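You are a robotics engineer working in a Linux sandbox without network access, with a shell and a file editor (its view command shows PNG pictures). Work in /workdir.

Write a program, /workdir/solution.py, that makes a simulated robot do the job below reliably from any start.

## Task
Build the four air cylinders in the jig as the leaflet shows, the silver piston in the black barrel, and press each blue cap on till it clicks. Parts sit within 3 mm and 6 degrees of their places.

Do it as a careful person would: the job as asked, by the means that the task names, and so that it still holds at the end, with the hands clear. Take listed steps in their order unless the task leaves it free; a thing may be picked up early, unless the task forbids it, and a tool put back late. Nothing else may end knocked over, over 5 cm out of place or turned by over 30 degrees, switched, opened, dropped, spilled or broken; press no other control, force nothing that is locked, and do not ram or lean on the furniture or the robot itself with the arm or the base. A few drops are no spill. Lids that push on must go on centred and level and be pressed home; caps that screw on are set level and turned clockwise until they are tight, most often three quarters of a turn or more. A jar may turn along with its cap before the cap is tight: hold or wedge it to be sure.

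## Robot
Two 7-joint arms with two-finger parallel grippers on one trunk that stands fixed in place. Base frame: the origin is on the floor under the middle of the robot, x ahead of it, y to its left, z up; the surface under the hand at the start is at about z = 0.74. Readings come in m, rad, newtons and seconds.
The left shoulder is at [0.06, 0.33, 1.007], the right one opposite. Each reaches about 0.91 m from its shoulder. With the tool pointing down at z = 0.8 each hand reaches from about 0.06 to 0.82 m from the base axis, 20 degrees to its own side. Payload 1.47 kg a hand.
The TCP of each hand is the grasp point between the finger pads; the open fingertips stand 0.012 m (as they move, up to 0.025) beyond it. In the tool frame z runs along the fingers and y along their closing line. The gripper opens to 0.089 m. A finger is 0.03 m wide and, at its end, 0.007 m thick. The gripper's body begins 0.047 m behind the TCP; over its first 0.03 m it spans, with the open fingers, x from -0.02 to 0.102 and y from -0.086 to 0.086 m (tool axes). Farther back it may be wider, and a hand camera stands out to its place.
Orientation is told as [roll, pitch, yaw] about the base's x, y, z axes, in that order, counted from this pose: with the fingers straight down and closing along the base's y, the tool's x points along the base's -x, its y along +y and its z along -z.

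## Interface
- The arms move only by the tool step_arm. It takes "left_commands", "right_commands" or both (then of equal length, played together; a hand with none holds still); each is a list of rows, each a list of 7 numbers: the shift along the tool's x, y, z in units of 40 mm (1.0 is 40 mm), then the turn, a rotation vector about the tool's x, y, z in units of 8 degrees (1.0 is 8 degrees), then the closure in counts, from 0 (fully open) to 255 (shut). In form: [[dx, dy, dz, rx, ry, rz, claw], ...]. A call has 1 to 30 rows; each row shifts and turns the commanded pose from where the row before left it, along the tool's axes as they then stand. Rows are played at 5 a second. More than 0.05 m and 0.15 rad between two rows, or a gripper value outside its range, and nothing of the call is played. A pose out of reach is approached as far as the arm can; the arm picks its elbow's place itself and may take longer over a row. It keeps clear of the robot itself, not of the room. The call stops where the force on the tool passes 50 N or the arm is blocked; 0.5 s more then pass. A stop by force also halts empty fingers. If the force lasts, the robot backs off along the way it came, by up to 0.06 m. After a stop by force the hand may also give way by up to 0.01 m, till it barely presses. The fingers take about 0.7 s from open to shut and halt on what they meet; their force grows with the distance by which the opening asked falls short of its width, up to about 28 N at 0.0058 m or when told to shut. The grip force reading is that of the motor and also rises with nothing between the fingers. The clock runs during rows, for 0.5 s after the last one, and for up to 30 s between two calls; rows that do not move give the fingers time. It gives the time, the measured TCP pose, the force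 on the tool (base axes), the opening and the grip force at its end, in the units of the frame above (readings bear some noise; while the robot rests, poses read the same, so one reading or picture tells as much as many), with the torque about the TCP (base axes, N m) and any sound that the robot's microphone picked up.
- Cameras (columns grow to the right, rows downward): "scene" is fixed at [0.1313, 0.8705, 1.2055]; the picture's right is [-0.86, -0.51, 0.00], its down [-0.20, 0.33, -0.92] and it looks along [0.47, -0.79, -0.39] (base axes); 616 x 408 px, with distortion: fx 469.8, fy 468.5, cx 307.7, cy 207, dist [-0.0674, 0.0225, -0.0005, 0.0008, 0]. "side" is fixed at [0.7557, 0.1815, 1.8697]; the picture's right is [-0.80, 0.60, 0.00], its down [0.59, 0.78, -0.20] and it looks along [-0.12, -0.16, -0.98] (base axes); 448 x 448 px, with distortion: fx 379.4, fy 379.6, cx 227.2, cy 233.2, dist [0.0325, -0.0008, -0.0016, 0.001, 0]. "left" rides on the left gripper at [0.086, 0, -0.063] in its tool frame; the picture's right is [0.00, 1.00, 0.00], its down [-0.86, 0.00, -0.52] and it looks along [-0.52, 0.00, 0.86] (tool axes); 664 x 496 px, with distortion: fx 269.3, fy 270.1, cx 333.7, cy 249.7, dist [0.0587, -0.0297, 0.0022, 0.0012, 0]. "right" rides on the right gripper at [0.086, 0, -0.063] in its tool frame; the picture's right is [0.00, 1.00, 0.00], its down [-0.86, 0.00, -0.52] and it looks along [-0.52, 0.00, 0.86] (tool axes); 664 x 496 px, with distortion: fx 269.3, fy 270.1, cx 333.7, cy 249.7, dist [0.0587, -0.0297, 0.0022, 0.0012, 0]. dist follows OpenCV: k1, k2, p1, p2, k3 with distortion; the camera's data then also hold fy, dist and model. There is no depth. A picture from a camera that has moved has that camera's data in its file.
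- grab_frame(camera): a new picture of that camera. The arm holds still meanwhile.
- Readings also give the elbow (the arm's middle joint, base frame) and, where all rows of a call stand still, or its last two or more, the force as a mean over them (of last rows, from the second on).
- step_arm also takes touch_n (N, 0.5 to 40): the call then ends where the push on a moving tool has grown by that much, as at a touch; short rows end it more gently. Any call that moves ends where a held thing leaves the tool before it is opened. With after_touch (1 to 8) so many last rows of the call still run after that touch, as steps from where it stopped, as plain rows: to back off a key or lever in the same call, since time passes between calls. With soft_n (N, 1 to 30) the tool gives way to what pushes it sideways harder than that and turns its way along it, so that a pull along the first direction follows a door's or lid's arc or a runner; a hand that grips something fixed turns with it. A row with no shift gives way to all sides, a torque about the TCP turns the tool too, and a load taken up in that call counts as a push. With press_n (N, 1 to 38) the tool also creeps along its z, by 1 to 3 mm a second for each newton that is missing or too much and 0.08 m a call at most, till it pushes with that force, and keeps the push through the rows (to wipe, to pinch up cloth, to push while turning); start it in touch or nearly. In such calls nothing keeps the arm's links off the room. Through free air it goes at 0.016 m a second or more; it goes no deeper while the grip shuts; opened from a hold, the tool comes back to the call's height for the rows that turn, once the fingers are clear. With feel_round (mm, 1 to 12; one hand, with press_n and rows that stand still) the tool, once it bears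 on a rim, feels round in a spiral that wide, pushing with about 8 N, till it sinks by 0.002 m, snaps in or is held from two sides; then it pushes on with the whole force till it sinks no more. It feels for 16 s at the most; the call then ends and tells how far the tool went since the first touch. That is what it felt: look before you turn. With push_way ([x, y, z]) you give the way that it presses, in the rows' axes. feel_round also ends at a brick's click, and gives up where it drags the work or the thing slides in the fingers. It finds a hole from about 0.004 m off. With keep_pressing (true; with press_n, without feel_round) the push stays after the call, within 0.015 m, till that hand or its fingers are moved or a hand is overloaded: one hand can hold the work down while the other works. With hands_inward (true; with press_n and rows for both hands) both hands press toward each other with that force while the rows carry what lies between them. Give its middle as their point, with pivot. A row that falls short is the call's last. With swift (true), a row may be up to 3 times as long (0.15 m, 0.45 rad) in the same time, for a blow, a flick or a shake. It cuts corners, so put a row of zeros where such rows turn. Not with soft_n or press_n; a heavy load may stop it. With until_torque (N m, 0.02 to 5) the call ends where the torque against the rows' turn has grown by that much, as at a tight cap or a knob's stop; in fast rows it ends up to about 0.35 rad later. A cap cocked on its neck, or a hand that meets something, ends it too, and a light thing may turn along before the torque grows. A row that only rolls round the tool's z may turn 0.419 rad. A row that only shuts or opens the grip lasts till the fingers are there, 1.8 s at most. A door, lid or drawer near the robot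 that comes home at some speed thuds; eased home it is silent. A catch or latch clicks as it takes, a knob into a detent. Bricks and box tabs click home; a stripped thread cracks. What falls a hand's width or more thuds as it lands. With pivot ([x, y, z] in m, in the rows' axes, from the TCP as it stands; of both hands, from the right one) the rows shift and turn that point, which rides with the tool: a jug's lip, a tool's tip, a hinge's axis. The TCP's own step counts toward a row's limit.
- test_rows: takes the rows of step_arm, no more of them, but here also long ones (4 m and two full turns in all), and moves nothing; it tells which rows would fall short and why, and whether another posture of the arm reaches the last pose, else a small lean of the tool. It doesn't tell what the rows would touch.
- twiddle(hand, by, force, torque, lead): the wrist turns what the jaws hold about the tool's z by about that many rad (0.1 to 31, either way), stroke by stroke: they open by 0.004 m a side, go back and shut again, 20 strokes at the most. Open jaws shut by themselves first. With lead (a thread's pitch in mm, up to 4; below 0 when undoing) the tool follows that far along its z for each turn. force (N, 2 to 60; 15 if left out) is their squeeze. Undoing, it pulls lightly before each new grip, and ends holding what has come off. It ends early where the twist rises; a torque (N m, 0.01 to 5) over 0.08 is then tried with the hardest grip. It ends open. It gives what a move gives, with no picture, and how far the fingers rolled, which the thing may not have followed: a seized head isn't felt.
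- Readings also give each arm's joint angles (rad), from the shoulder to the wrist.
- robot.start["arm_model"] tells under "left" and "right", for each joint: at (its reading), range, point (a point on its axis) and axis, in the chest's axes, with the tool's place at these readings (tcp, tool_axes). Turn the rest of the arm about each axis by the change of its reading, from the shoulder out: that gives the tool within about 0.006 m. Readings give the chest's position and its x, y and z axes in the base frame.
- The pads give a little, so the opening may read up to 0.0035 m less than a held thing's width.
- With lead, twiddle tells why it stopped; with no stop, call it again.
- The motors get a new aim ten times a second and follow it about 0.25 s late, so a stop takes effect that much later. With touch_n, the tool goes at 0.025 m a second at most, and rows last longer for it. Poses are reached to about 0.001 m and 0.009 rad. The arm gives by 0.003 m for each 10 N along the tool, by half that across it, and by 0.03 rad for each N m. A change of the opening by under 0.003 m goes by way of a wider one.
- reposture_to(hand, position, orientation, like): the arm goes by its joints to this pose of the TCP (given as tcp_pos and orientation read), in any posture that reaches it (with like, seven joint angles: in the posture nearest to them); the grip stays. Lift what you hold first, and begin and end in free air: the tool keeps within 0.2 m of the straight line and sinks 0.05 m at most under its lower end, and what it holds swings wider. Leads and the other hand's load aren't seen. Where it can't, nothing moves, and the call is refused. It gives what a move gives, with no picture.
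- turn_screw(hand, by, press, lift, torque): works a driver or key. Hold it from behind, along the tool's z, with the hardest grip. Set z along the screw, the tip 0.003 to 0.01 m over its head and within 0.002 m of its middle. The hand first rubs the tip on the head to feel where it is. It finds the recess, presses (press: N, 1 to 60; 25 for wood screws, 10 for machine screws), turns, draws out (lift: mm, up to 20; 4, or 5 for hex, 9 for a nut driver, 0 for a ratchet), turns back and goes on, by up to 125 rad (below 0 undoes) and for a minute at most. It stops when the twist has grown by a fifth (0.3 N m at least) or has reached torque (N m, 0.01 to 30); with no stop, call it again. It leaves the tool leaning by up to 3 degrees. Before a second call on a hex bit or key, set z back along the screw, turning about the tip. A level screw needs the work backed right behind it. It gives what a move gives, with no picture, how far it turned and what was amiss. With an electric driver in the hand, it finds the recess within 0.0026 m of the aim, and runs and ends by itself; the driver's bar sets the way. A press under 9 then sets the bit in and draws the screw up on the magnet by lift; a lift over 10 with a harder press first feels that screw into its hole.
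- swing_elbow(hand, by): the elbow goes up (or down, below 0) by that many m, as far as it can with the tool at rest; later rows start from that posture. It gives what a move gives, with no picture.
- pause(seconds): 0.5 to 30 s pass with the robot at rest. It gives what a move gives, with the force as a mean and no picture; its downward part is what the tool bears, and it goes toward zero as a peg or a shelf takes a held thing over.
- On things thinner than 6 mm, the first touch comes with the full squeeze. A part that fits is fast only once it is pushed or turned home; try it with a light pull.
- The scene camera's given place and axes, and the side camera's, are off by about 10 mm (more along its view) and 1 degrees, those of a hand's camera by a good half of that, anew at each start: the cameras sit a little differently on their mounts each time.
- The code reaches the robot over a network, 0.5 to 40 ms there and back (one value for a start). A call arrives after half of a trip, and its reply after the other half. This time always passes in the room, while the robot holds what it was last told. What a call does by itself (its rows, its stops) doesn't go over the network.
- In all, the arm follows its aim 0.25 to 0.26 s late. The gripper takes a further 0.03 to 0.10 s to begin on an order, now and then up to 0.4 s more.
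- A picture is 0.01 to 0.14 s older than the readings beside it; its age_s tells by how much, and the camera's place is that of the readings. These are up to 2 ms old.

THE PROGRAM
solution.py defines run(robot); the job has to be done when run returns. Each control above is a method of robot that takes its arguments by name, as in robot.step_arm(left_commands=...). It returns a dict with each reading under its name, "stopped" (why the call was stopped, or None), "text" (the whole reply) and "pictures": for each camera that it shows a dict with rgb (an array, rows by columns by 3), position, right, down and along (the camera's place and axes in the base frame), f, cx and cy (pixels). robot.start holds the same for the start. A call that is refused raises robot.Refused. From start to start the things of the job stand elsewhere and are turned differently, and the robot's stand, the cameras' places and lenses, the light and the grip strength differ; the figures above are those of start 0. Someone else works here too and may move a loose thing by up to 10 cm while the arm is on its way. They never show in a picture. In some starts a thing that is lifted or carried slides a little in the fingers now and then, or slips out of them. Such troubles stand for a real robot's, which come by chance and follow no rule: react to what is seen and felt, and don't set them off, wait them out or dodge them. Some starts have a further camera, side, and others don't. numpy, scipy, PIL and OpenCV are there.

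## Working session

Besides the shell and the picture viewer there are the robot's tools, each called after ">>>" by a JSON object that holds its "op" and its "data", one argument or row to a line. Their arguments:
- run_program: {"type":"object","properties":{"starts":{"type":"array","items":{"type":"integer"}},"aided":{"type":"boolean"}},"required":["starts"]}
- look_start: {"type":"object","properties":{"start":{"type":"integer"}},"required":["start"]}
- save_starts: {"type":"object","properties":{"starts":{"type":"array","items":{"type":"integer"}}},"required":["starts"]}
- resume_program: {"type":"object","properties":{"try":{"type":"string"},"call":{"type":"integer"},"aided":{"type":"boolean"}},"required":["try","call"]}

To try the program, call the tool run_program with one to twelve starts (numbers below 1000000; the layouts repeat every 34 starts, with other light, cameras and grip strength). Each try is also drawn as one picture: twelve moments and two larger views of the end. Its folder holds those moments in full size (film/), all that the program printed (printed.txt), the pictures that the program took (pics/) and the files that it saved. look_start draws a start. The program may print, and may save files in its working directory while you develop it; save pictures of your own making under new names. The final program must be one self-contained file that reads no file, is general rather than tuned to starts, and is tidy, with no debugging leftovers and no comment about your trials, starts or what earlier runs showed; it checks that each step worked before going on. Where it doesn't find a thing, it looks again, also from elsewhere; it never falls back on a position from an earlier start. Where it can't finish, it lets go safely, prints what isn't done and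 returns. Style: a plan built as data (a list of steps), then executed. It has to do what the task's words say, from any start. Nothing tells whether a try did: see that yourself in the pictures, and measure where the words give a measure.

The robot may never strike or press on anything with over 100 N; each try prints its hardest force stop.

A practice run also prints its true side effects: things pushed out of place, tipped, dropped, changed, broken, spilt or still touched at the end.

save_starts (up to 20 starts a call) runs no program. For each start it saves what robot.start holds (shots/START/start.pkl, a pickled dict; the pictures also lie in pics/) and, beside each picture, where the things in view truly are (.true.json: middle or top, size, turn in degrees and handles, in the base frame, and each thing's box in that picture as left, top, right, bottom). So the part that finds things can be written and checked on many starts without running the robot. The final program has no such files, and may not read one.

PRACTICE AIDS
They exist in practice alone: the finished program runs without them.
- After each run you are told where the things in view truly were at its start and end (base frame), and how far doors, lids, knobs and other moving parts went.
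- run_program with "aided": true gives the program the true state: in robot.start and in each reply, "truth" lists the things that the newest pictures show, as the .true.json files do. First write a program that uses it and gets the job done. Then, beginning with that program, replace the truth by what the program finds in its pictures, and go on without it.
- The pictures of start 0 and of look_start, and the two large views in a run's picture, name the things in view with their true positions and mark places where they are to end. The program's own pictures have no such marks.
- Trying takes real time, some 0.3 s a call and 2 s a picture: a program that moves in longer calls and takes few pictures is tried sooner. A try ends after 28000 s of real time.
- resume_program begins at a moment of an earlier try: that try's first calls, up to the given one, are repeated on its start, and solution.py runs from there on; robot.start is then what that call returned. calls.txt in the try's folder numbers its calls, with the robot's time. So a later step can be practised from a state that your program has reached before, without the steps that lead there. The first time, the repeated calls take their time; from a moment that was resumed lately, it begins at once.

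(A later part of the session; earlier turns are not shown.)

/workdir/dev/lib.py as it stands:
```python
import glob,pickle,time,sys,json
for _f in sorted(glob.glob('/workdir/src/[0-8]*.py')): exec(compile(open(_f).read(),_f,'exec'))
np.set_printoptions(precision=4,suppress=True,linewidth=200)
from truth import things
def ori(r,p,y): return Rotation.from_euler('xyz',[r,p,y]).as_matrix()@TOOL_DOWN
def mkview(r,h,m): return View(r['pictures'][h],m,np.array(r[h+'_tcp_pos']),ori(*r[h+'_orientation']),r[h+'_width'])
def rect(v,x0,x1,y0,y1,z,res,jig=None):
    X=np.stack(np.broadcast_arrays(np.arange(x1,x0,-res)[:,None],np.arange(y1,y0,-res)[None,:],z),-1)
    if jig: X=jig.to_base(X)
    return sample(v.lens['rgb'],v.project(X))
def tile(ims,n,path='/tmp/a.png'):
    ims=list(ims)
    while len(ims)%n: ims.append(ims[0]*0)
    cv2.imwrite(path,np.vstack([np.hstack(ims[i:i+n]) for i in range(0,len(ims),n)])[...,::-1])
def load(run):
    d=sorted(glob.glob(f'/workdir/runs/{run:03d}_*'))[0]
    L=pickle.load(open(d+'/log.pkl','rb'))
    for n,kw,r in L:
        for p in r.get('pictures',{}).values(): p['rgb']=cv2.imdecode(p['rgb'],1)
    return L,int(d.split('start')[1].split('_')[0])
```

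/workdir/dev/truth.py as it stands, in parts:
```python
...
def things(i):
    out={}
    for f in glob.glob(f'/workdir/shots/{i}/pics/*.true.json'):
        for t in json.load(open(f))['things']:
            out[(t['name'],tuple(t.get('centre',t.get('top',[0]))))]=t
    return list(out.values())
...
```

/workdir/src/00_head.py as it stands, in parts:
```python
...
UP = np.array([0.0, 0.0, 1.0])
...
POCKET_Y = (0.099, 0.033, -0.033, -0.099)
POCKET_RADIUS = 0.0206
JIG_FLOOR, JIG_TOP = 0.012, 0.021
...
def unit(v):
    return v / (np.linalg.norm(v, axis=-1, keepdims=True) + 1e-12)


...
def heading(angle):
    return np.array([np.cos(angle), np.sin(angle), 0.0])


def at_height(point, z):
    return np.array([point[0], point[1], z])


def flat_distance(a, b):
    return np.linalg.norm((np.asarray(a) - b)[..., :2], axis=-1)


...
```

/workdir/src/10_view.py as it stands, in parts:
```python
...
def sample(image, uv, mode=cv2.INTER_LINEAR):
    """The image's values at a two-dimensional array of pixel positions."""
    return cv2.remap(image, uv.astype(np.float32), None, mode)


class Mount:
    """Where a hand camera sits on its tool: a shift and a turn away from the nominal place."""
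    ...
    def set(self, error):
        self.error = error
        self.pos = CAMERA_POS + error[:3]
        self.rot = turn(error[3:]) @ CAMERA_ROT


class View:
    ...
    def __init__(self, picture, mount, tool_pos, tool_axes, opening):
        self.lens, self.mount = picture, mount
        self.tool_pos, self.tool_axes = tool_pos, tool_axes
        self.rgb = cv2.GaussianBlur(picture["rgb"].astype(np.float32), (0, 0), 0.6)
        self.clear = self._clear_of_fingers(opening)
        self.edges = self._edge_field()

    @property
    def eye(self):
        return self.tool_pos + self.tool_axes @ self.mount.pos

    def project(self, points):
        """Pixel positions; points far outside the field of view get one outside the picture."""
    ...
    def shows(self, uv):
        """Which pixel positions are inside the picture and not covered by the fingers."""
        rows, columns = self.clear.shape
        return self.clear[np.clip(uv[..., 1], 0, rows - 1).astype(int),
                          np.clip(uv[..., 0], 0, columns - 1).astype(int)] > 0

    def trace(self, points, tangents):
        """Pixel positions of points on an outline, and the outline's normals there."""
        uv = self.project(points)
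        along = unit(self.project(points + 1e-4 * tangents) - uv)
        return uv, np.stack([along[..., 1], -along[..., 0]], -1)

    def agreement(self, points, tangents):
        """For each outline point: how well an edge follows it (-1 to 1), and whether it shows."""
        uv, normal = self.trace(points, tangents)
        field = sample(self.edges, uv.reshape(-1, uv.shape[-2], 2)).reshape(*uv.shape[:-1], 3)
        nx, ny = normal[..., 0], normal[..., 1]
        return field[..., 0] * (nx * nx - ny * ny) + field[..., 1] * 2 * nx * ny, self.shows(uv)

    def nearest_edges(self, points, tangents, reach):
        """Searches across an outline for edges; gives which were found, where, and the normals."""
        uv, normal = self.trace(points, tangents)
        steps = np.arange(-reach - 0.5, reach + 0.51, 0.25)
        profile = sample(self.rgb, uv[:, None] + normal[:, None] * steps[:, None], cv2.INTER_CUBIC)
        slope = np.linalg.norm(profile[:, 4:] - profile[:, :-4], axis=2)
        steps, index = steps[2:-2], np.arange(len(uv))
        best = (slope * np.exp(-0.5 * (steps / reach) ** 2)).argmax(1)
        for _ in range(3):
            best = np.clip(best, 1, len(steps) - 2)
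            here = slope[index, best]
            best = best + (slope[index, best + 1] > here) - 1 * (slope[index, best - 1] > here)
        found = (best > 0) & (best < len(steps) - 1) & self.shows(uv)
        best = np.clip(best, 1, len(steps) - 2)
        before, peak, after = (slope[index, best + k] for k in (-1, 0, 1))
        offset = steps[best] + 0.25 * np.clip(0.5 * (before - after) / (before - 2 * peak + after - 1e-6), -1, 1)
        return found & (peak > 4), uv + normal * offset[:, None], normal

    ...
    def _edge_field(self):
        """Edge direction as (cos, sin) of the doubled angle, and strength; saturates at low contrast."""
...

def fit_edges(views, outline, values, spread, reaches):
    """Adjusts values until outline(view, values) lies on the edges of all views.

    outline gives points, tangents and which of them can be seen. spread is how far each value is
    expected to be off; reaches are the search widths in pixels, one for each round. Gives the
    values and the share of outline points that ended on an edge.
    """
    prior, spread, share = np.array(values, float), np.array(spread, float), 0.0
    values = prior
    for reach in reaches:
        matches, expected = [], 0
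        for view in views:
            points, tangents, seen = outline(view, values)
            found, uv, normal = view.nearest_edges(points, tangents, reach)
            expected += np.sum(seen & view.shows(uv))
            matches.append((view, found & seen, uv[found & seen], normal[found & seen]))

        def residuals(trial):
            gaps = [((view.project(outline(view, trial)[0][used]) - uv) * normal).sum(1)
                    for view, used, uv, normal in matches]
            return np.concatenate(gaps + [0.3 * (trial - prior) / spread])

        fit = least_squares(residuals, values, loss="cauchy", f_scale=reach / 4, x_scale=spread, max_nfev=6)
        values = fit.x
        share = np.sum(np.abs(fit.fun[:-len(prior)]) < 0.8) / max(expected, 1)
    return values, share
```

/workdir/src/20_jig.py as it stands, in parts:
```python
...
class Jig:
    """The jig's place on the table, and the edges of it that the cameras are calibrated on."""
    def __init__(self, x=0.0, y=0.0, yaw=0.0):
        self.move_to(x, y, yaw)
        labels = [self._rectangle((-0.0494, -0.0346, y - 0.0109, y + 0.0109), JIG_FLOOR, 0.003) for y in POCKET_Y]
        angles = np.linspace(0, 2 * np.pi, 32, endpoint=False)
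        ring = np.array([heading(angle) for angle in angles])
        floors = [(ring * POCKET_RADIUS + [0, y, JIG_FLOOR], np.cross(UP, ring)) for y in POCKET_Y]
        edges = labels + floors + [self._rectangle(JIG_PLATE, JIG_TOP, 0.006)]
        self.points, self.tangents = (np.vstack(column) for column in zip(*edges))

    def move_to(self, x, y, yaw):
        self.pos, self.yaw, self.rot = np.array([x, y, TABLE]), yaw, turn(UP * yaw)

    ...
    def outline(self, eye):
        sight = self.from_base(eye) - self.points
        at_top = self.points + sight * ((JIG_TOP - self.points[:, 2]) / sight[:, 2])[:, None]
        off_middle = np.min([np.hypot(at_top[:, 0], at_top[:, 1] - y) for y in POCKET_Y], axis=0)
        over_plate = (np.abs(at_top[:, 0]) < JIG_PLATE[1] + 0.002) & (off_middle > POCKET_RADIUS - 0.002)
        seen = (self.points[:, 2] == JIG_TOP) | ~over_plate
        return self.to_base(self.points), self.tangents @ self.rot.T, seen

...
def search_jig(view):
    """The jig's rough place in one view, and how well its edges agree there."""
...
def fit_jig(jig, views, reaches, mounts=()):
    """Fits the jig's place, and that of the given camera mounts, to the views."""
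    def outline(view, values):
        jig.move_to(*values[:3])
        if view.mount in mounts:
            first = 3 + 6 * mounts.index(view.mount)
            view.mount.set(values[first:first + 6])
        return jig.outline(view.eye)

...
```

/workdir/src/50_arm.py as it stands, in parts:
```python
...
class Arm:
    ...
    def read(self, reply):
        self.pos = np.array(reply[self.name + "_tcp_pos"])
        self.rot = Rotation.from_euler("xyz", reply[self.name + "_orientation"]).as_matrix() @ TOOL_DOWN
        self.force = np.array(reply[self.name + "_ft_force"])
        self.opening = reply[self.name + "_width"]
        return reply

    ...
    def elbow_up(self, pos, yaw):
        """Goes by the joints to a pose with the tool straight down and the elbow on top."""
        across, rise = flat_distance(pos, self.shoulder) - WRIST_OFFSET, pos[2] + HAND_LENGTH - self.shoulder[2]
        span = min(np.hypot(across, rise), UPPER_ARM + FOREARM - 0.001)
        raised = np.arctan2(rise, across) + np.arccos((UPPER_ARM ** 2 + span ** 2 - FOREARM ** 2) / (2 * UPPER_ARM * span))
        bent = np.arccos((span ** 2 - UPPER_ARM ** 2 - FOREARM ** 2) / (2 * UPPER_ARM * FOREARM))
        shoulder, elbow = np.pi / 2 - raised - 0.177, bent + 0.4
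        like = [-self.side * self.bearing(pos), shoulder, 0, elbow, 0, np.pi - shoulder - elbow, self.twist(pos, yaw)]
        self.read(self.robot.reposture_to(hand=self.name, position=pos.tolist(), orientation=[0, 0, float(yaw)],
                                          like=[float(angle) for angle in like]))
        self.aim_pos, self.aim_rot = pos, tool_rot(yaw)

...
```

```bash
cd /workdir/dev; python3 - <<'E'
s=open('lib.py').read()
s=s[:s.index('def load(')]+'''def load(run,start):
    L=pickle.load(open(f'/workdir/runs/{run:03d}_start{start}/log.pkl','rb'))
    for n,kw,r in L:
        for p in r.get('pictures',{}).values(): p['rgb']=cv2.imdecode(p['rgb'],1)
    return L
def views_of(L,M=None,only=None):
    M=M or {'left':Mount(),'right':Mount()}; V=[]; last={}
    for i,(n,kw,r) in enumerate(L):
        last={**last,**r}
        if only is not None and i not in only: continue
        for h in M:
            if h in r.get('pictures',{}): V.append(mkview(last,h,M[h])); V[-1].n=i; V[-1].h=h
    return V,M
def calibrated(run,start):
    c=pickle.load(open('/workdir/dev/cal.pkl','rb'))[run,start]; M={'left':Mount(),'right':Mount()}
    M['left'].set(c[1]); M['right'].set(c[2])
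    return views_of(load(run,start),M)[0],Jig(*c[0])
def crop(v,X,r=.03,n=120,img=None):
    uv=v.project(np.array(X)); s=r/np.linalg.norm(v.eye-X)*v.lens['f']*1.25
    A=np.array([[n/2/s,0,n/2-uv[0]*n/2/s],[0,n/2/s,n/2-uv[1]*n/2/s]])
    return cv2.warpAffine(v.lens['rgb'] if img is None else img,A,(n,n),flags=cv2.INTER_CUBIC),A
'''
open('lib.py','w').write(s)
E
cat > t2.py <<'E'
from lib import *
import os
cal=pickle.load(open('cal.pkl','rb')) if os.path.exists('cal.pkl') else {}
for run,st in eval(sys.argv[1]):
    V,M=views_of(load(run,st)); t=time.time()
    jig=max((search_jig(v) for v in V[:2]),key=lambda x:x[0])[1]
    close=[v for v in V if flat_distance(v.tool_pos,jig.pos)<.1 and v.tool_pos[2]<.9]
    for h in M:
        j=Jig(*jig.pos[:2],jig.yaw); W=[v for v in close if v.h==h]
        sh=fit_jig(j,W,(12,12,8,6,4,3,2,1.5,1.5),[M[h]]); print(st,h,j.pos,round(j.yaw,4),round(sh,2),M[h].error*1000)
    jig=j
    W=[v for v in V if flat_distance(v.tool_pos,jig.pos)<.2 and v.tool_pos[2]<.96 and v.tool_pos[2]>.83]
    sh=fit_jig(jig,W,(3,2,1.5,1.5),list(M.values())); print('   all',len(W),jig.pos,round(jig.yaw,4),round(sh,2),M['left'].error*1000,M['right'].error*1000,round(time.time()-t))
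    cal[run,st]=((*jig.pos[:2],jig.yaw),M['left'].error,M['right'].error)
pickle.dump(cal,open('cal.pkl','wb'))
E
python3 t2.py "[(5,0),(6,1),(6,12),(6,16),(6,21)]"
```

```text
0 left [0.5681 0.05   0.74  ] 0.0034 0.94 [ 2.4705 -1.8087 -0.4952  0.345  -3.7844  0.925 ]
0 right [0.5681 0.0499 0.74  ] -0.0027 0.89 [ 4.4963 -6.8615 -4.1619 -1.5773 -0.6728  8.1903]
   all 10 [0.5679 0.05   0.74  ] 0.0007 0.9 [ 2.3477 -1.5038 -0.5485  1.1595 -2.8204  3.8414] [ 4.3323 -7.1496 -4.2305 -2.0477  0.4514  4.7327] 5
1 left [ 0.5592 -0.1584  0.74  ] 0.0025 0.33 [  7.3389  -4.3423  -5.5823   0.2215  -1.3708 -10.7923]
1 right [ 0.5562 -0.1532  0.74  ] 0.0495 0.55 [  5.7668  -3.0781  -5.392    4.3491 -11.7757 -51.7997]
   all 10 [ 0.5569 -0.1537  0.74  ] 0.0559 0.33 [  7.048   -5.0673  -7.0536  -0.9729   3.9412 -21.4601] [  4.759   -2.7688  -5.8754  10.1279  -9.9959 -55.9056] 5
12 left [0.556  0.0007 0.74  ] -0.0817 0.59 [-0.5228  5.0426  2.3795  7.5493  3.9286 83.0933]
12 right [ 0.568  -0.0002  0.74  ] -0.0007 0.93 [-5.9499 -2.2152  5.7337 -4.7114 -5.6762 -2.0767]
   all 10 [ 0.568  -0.0002  0.74  ] -0.0005 0.58 [ 0.4648  4.3186  3.0917  5.7158 -2.9997 83.8642] [-6.0575 -2.3091  5.5956 -5.2376 -4.8629 -2.6129] 5
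16 left [ 0.5679 -0.0501  0.74  ] -0.0014 0.92 [ 5.2349  2.2968 -9.496  -6.5929 -2.2585  1.1885]
16 right [ 0.5677 -0.05    0.74  ] 0.0023 0.95 [ -5.1987  -3.9647   6.2356  -6.5663 -11.0106  -3.7367]
   all 10 [ 0.5679 -0.05    0.74  ] -0.0003 0.94 [ 4.8205  2.3924 -9.543  -6.0998 -0.0082  0.9381] [-5.6173 -3.9551  6.0172 -7.688  -8.4836 -1.548 ] 5
21 left [0.5683 0.1502 0.74  ] 0.0032 0.95 [ -1.6405   2.1026   9.8763   4.7752 -11.7392 -10.7045]
21 right [0.5683 0.15   0.74  ] -0.0009 0.93 [ 2.1456  2.1654 -5.8344 -4.2318 -3.6842 -4.0628]
   all 10 [0.5683 0.1501 0.74  ] 0.0004 0.94 [-1.9537  1.9961  9.5411  3.8464 -9.3478 -8.612 ] [ 1.9379  2.3053 -5.9863 -3.417  -2.3293 -4.9847] 5
```

```bash
cd /workdir/src; python3 - <<'E'
s=open('10_view.py').read()
s=s.replace('''        self.edges = self._edge_field()
''','''        self.edges = {0: self._edge_field()}
''')
a=s.index("    def agreement("); b=s.index("    def nearest_edges")
s=s[:a]+'''    def agreement(self, points, tangents, blur=0):
        """For each outline point: how well an edge follows it (-1 to 1), and whether it shows."""
        if blur not in self.edges:
            self.edges[blur] = cv2.GaussianBlur(self.edges[0], (0, 0), blur)
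        uv, normal = self.trace(points, tangents)
        field = sample(self.edges[blur], uv.reshape(-1, uv.shape[-2], 2)).reshape(*uv.shape[:-1], -1)
        nx, ny = normal[..., 0], normal[..., 1]
        return field[..., 0] * (nx * nx - ny * ny) + field[..., 1] * 2 * nx * ny, self.shows(uv)

'''+s[b:]
s=s.replace('''def fit_edges(''','''def lattice(*axes):
    """All combinations of the given values, one in each row."""
    return np.stack(np.meshgrid(*axes, indexing="ij"), -1).reshape(-1, len(axes))


def span(limit, step):
    count = int(round(limit / step))
    return np.arange(-count, count + 1) * step


def fit_edges(''')
open('10_view.py','w').write(s)
s=open('20_jig.py').read()
s+='''def calibrate(jig, views):
    """Finds a hand camera's mount, and the jig's exact place, from close views at several yaws."""
    mount = views[0].mount
    shifts = lattice(span(0.036, 0.003), span(0.036, 0.003), span(0.018, 0.003))
    terms, seen_off = [], []
    for view in views:
        points, tangents, seen = jig.outline(view.eye)
        agree, shown = view.agreement(points[seen][::2] + shifts[:, None], tangents[seen][::2], blur=2)
        seen_off.append(shifts[(agree * shown).sum(1).argmax()])
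        terms.append(np.hstack([np.eye(3)[:, :2], -view.tool_axes]))
    terms, seen_off = np.vstack(terms), np.concatenate(seen_off)
    step = least_squares(lambda trial: terms @ trial - seen_off, np.zeros(5), loss="soft_l1", f_scale=0.002).x
    jig.move_to(*(jig.pos[:2] + step[:2]), jig.yaw)
    mount.set(mount.error + np.r_[step[2:], 0, 0, 0])
    return fit_jig(jig, views, (6, 5, 4, 3, 2, 1.5), [mount])


'''
open('20_jig.py','w').write(s)
s=open('50_arm.py').read()
import re
a=s.index("        span = min("); b=s.index("        shoulder, elbow")
s=s[:a]+s[a:b].replace('span','far')+s[b:]
open('50_arm.py','w').write(s)
E
cd ../dev; sed -i 's/sh=fit_jig(j,W,(12,12,8,6,4,3,2,1.5,1.5),\[M\[h\]\])/sh=calibrate(j,W)/' t2.py; python3 t2.py "[(5,0),(6,1),(6,12),(6,16),(6,21)]" | grep all
cat > t3.py <<'E'
from lib import *
ims=[]
for run,st in [(6,1),(6,12),(6,16)]:
    V,jig=calibrated(run,st)
    T=things(st)
    sel=[t for t in T if t['size'][0]==.023]+[t for t in T if 'spring' in t['name']][:2]+[t for t in T if 'barrel' in t['name']][1:2]
    for t in sel:
        c=np.array(t['centre']); W=[v for v in V[2:] if v.shows(v.project(c))]; W.sort(key=lambda v:np.linalg.norm(v.eye-c)); print(len(W),end=' ')
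        for k in range(4):
            ims.append(crop(W[k],c,n=130)[0] if k<len(W) else ims[0]*0)
tile(ims,8)
V,jig=calibrated(5,0); ims=[]
for t in things(0):
    c=np.array(t['centre'])
    for v in V:
        if flat_distance(v.tool_pos,c)<.01 and (c[1]>0.15 or t['size'][0]==.023): ims.append(crop(v,c,n=260,r=.025 if 'spring' not in t['name'] else .015)[0])
v=V[12]; im=v.lens['rgb'].copy(); im[v.clear==0]//=2; im[v.clear==0,0]+=100
ims.append(cv2.resize(im[164:,:332],(260,260))); ims.append(cv2.resize(im[164:,332:],(260,260)))
tile(ims,6,'/tmp/b.png')
E
python3 t3.py
```

```text
   all 10 [0.5679 0.05   0.74  ] 0.0008 0.9 [ 2.3428 -1.5174 -0.5578  1.1075 -2.7976  3.8069] [ 4.3257 -7.1415 -4.2282 -2.0292  0.4539  4.7201] 4
   all 10 [ 0.568 -0.15   0.74 ] -0.0003 0.92 [  6.8147   3.4789  -6.6705  -3.9252  -0.2004 -10.1023] [ -4.5299   4.4675  -5.5529   3.4348 -10.4982  -2.3896] 3
   all 10 [ 0.568  -0.0001  0.74  ] -0.0008 0.92 [-9.7826 -2.5116  2.1673  6.7068  5.8078  1.0716] [-5.9876 -2.3505  5.5547 -5.2895 -4.8799 -2.4786] 3
   all 10 [ 0.5679 -0.05    0.74  ] -0.0002 0.94 [ 4.8254  2.3984 -9.5364 -6.0602 -0.0496  0.8717] [-5.626  -3.9373  6.0097 -7.6198 -8.4334 -1.5561] 3
   all 10 [0.5683 0.1501 0.74  ] 0.0004 0.94 [-1.9544  1.9969  9.5469  3.8457 -9.3472 -8.6219] [ 1.9563  2.3079 -5.9726 -3.4081 -2.4376 -4.9752] 3
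6 8 6 7 7 8 6 7 6 9 6 7 
```

View /tmp/a.png

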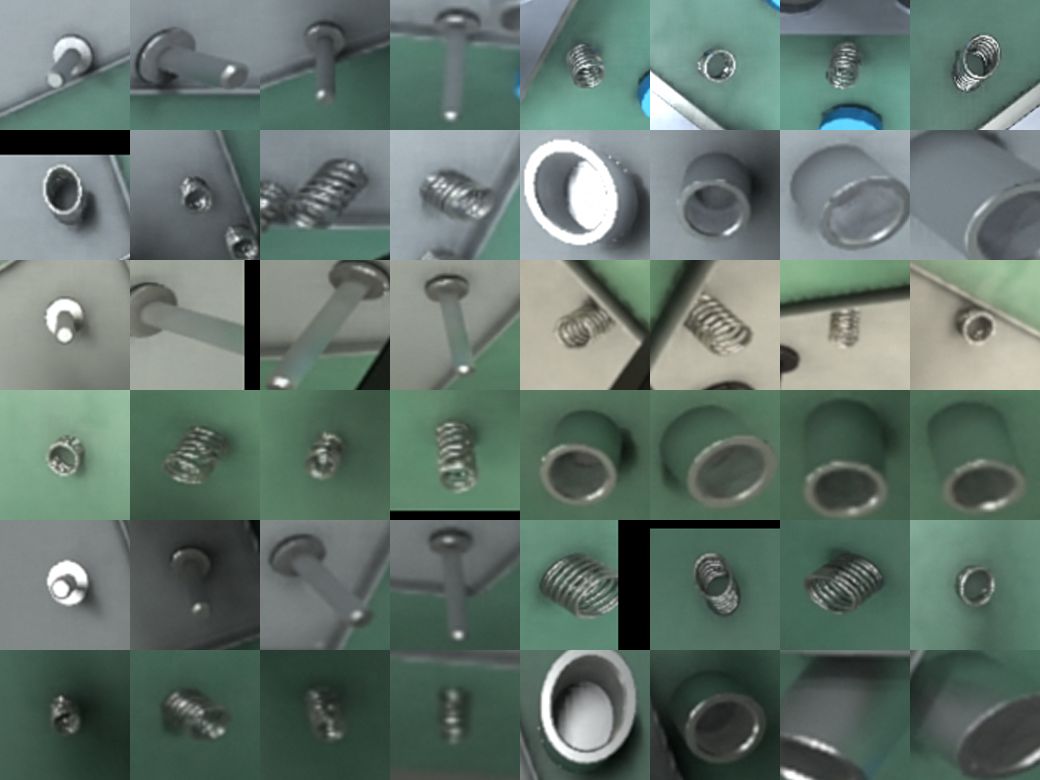

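View /tmp/b.png

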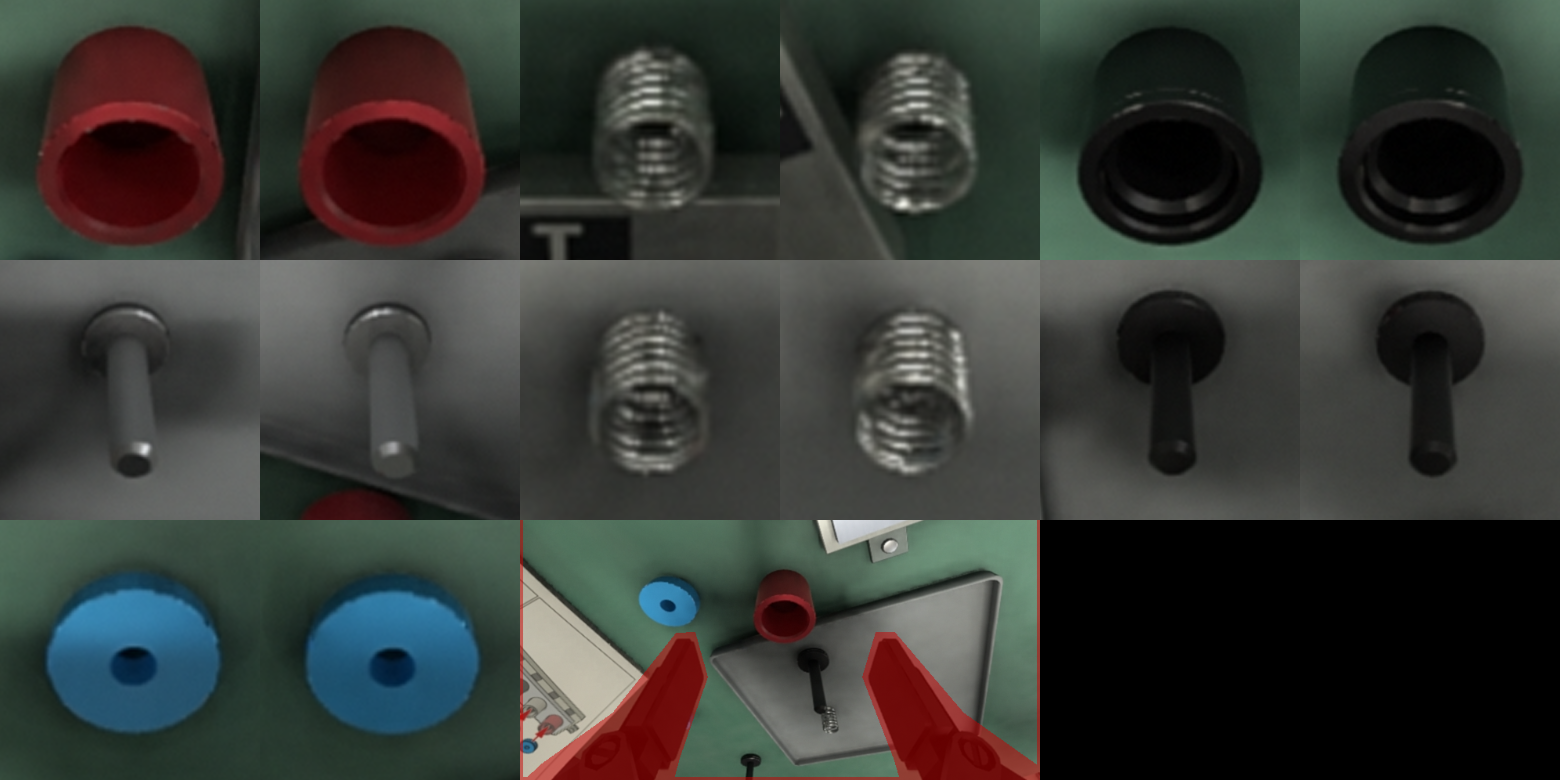

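```bash
cd /workdir/src; cat > 30_parts.py <<'E'
# ---------------------------------------------------------------- the parts

@dataclass(frozen=True)
class Shape:
    """A turned part: stacked drums (radius, from, to) and further circles (radius, height) on them."""
    name: str
    drums: tuple
    circles: tuple = ()

    @property
    def radius(self):
        return max(self.drums)[0]

    @property
    def height(self):
        return self.drums[-1][2]

    def outline(self, base, axis, eye):
        """Points and tangents of the part's edges, and which of them can be seen from the eye."""
        across = unit(np.cross(axis, eye - base))
        axes = np.array([np.cross(across, axis), across, axis])
        eye = axes @ (eye - base)
        points, tangents = [], []
        for radius, z in [(radius, z) for radius, *ends in self.drums for z in ends] + list(self.circles):
            points.append(ring(int(8 + 1400 * radius)) * radius + UP * z)
            tangents.append(np.cross(UP, points[-1]) / radius)
        for radius, low, high in self.drums:
            heights = np.linspace(low, high, int((high - low) / 0.003) + 2)[1:-1]
            for angle in np.arccos(radius / max(eye[0], radius)) * np.array([-1, 1]):
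                points.append(radius * heading(angle) + UP * heights[:, None])
                tangents.append(np.tile(UP, (len(heights), 1)))
        points, tangents = np.vstack(points), np.vstack(tangents)
        return base + points @ axes, tangents @ axes, ~self.hides(points, eye)

    def hides(self, points, eye):
        """Which points the part hides from the eye, all in the part's own frame."""
        sight = eye - points
        hidden = np.zeros(len(points), bool)
        closest = -(points[:, :2] * sight[:, :2]).sum(1) / ((sight[:, :2] ** 2).sum(1) + 1e-12)
        for radius, low, high in self.drums:
            ends = (np.array([[low + 1e-4], [high - 1e-4]]) - points[:, 2]) / (sight[:, 2] + 1e-12)
            enters, leaves = np.clip(np.sort(ends, axis=0), 0, 1)
            deepest = points + sight * np.clip(closest, enters, leaves)[:, None]
            hidden |= (leaves > enters) & (np.hypot(deepest[:, 0], deepest[:, 1]) < radius - 1e-4)
        return hidden


E
python3 - <<'E'
s=open('00_head.py').read()
s=s.replace('''def at_height(''','''def ring(count):
    angles = (np.arange(count) + 0.5) * 2 * np.pi / count
    return np.stack([np.cos(angles), np.sin(angles), 0 * angles], -1)


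def at_height(''')
open('00_head.py','w').write(s)
s=open('20_jig.py').read()
s=s.replace('''        angles = np.linspace(0, 2 * np.pi, 32, endpoint=False)
        ring = np.array([heading(angle) for angle in angles])
        floors = [(ring * POCKET_RADIUS + [0, y, JIG_FLOOR], np.cross(UP, ring)) for y in POCKET_Y]''','''        floors = [(ring(32) * POCKET_RADIUS + [0, y, JIG_FLOOR], np.cross(UP, ring(32))) for y in POCKET_Y]''')
open('20_jig.py','w').write(s)
E
cd ../dev; cat > t4.py <<'E'
from lib import *
mk={'barrel':(lambda g:Shape('b',((g[0],0,g[1]),),((g[2],g[1]),)),[.02,.035,.0155]),
'piston':(lambda g:Shape('p',((g[0],0,g[1]),(g[2],g[1],g[3]))),[.0145,.005,.004,.047]),
'small':(lambda g:Shape('p',((g[0],0,g[1]),(g[2],g[1],g[3]))),[.0115,.005,.004,.047]),
'cap':(lambda g:Shape('c',((.0148,0,g[1]),(g[0],g[1],g[2])),((g[3],g[2]),)),[.02,.005,.013,.0055])}
out={k:[] for k in mk}; ims=[]
for run,st in [(5,0),(6,21)]:
    V,jig=calibrated(run,st)
    for t in things(st):
        k='barrel' if 'barrel' in t['name'] else 'cap' if 'cap' in t['name'] else 'small' if t['size'][0]==.023 else 'piston' if 'piston' in t['name'] else None
        if not k or t['tilt']: continue
        c=np.array(t['centre']); z=t['foot_top_z'][0]
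        W=[v for v in V[2:] if v.shows(v.project(c)) and np.linalg.norm(v.eye-c)<.33]
        f,g0=mk[k]
        x,sh=fit_edges(W,lambda v,x:f(x[2:]).outline(np.r_[x[:2],z],UP,v.eye),np.r_[c[:2],g0],[.003]*(2+len(g0)),(3,2,1.5,1.5))
        print(k,len(W),z,((x[:2]-c[:2])*1000).round(1),(x[2:]*1000).round(2),round(sh,2))
        if k=='cap':
            W=[v for v in V[2:] if v.shows(v.project(c)) and np.linalg.norm(v.eye-c)<.45]
            v=min(W,key=lambda v:unit(v.eye-c)[2]); ims.append(crop(v,c,n=200)[0])
tile(ims,7)
E
python3 t4.py | sort
```

```text
Traceback (most recent call last):
  File "/workdir/dev/t4.py", line 15, in <module>
    x,sh=fit_edges(W,lambda v,x:f(x[2:]).outline(np.r_[x[:2],z],UP,v.eye),np.r_[c[:2],g0],[.003]*(2+len(g0)),(3,2,1.5,1.5))
         ~~~~~~~~~^^^^^^^^^^^^^^^^^^^^^^^^^^^^^^^^^^^^^^^^^^^^^^^^^^^^^^^^^^^^^^^^^^^^^^^^^^^^^^^^^^^^^^^^^^^^^^^^^^^^^^^^^
  File "/workdir/src/10_view.py", line 147, in fit_edges
    fit = least_squares(residuals, values, loss="cauchy", f_scale=reach / 4, x_scale=spread, max_nfev=6)
  File "/workdir/src/10_view.py", line 143, in residuals
    gaps = [((view.project(outline(view, trial)[0][used]) - uv) * normal).sum(1)
                           ~~~~~~~~~~~~~~~~~~~~~~~^^^^^^
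IndexError: boolean index did not match indexed array along axis 0; size of axis is 121 but size of corresponding boolean axis is 123
```

View /tmp/a.png

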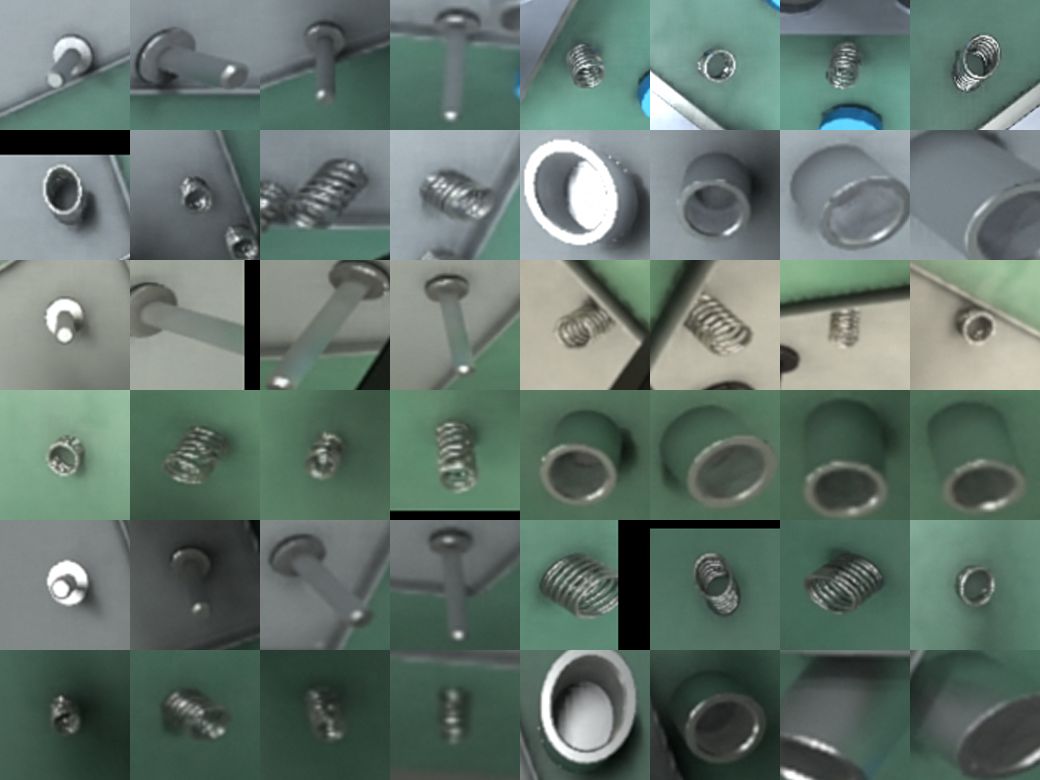

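```bash
cd /workdir/dev; sed -i '1a exec(open("../src/30_parts.py").read().replace("int(8 + 1400 * radius)","(32 if radius>.009 else 14)").replace("int((high - low) / 0.003)","(12 if high-low>.02 else 2)"))' t4.py; sed -i "s#tile(ims,7)#tile(ims,7,'/tmp/c.png')#" t4.py; python3 t4.py | sort
```

```text
barrel 1 0.74 [-0.   0.2] [19.35 33.63 15.37] 0.72
barrel 1 0.74 [-0.1 -0.8] [19.82 32.79 15.19] 0.95
barrel 14 0.74 [0.  0.1] [19.81 34.2  14.75] 0.79
barrel 3 0.74 [ 0.1 -0.3] [19.48 35.   15.83] 0.82
barrel 5 0.74 [0.6 0.3] [19.9  34.42 15.94] 0.8
barrel 6 0.74 [-0.  -0.4] [19.81 34.47 15.98] 0.67
barrel 8 0.74 [-0.1  0.3] [19.69 35.   15.88] 0.85
barrel 8 0.74 [0.8 0.5] [19.87 33.94 14.81] 0.76
cap 1 0.74 [-0.4 -0.2] [19.77  4.49 13.19  5.44] 0.92
cap 10 0.74 [-0.1  0.5] [19.9   4.09 12.55  5.38] 0.93
cap 10 0.74 [-0.3 -0.3] [19.88  4.07 12.48  5.39] 0.94
cap 5 0.74 [0.8 0.2] [19.86  4.02 12.47  5.3 ] 0.88
cap 7 0.74 [-0.2  0.5] [19.98  4.06 12.58  5.3 ] 0.91
cap 8 0.74 [-0.5  0.2] [19.91  4.16 12.46  5.31] 0.9
piston 1 0.74 [ 0.2 -1.5] [14.87  1.03  4.7  44.14] 0.89
piston 14 0.744 [-0.1  0.2] [14.17  5.31  4.78 46.17] 0.78
piston 2 0.74 [ 0.4 -0.2] [14.22  5.89  4.8  46.46] 0.81
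piston 3 0.74 [0.  0.2] [14.24  5.46  4.69 46.26] 0.82
piston 4 0.74 [ 0.8 -0.6] [14.3   4.82  4.72 45.55] 0.74
piston 5 0.74 [ 0.2 -0. ] [14.25  5.64  4.82 46.45] 0.83
small 3 0.74 [-0.4 -0.1] [10.95  5.57  4.85 46.34] 0.75
small 5 0.744 [ 0.3 -0.3] [11.07  4.97  4.96 46.03] 0.77Traceback (most recent call last):
  File "/workdir/dev/t4.py", line 16, in <module>
    x,sh=fit_edges(W,lambda v,x:f(x[2:]).outline(np.r_[x[:2],z],UP,v.eye),np.r_[c[:2],g0],[.003]*(2+len(g0)),(3,2,1.5,1.5))
         ~~~~~~~~~^^^^^^^^^^^^^^^^^^^^^^^^^^^^^^^^^^^^^^^^^^^^^^^^^^^^^^^^^^^^^^^^^^^^^^^^^^^^^^^^^^^^^^^^^^^^^^^^^^^^^^^^^
  File "/workdir/src/10_view.py", line 147, in fit_edges
    fit = least_squares(residuals, values, loss="cauchy", f_scale=reach / 4, x_scale=spread, max_nfev=6)
    return func(*args, **kwargs)
    result = trf(vector_fun.fun, vector_fun.jac, x0, f0, J0, lb, ub, ftol, xtol,
                 gtol, max_nfev, x_scale, loss_function, tr_solver,
                 tr_options.copy(), verbose, callback=callback_wrapped)
    return trf_no_bounds(
        fun, jac, x0, f0, J0, ftol, xtol, gtol, max_nfev, x_scale,
        loss_function, tr_solver, tr_options, verbose, callback=callback)
    f_new = fun(x_new)
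    self._update_fun()
    ~~~~~~~~~~~~~~~~^^
    self.f = self.fun_wrapped(xp_copy(self.x))
             ~~~~~~~~~~~~~~~~^^^^^^^^^^^^^^^^^
    return np.atleast_1d(self.fun(x))
                         ~~~~~~~~^^^
    return self.f(x, *self.args, **self.kwargs)
           ~~~~~~^^^^^^^^^^^^^^^^^^^^^^^^^^^^^^
  File "/workdir/src/10_view.py", line 143, in residuals
    gaps = [((view.project(outline(view, trial)[0][used]) - uv) * normal).sum(1)
                           ~~~~~~~~~~~~~~~~~~~~~~~^^^^^^
IndexError: boolean index did not match indexed array along axis 0; size of axis is 170 but size of corresponding boolean axis is 150
```

View /tmp/c.png

```text
The path /tmp/c.png does not exist. Please provide a valid path.
```

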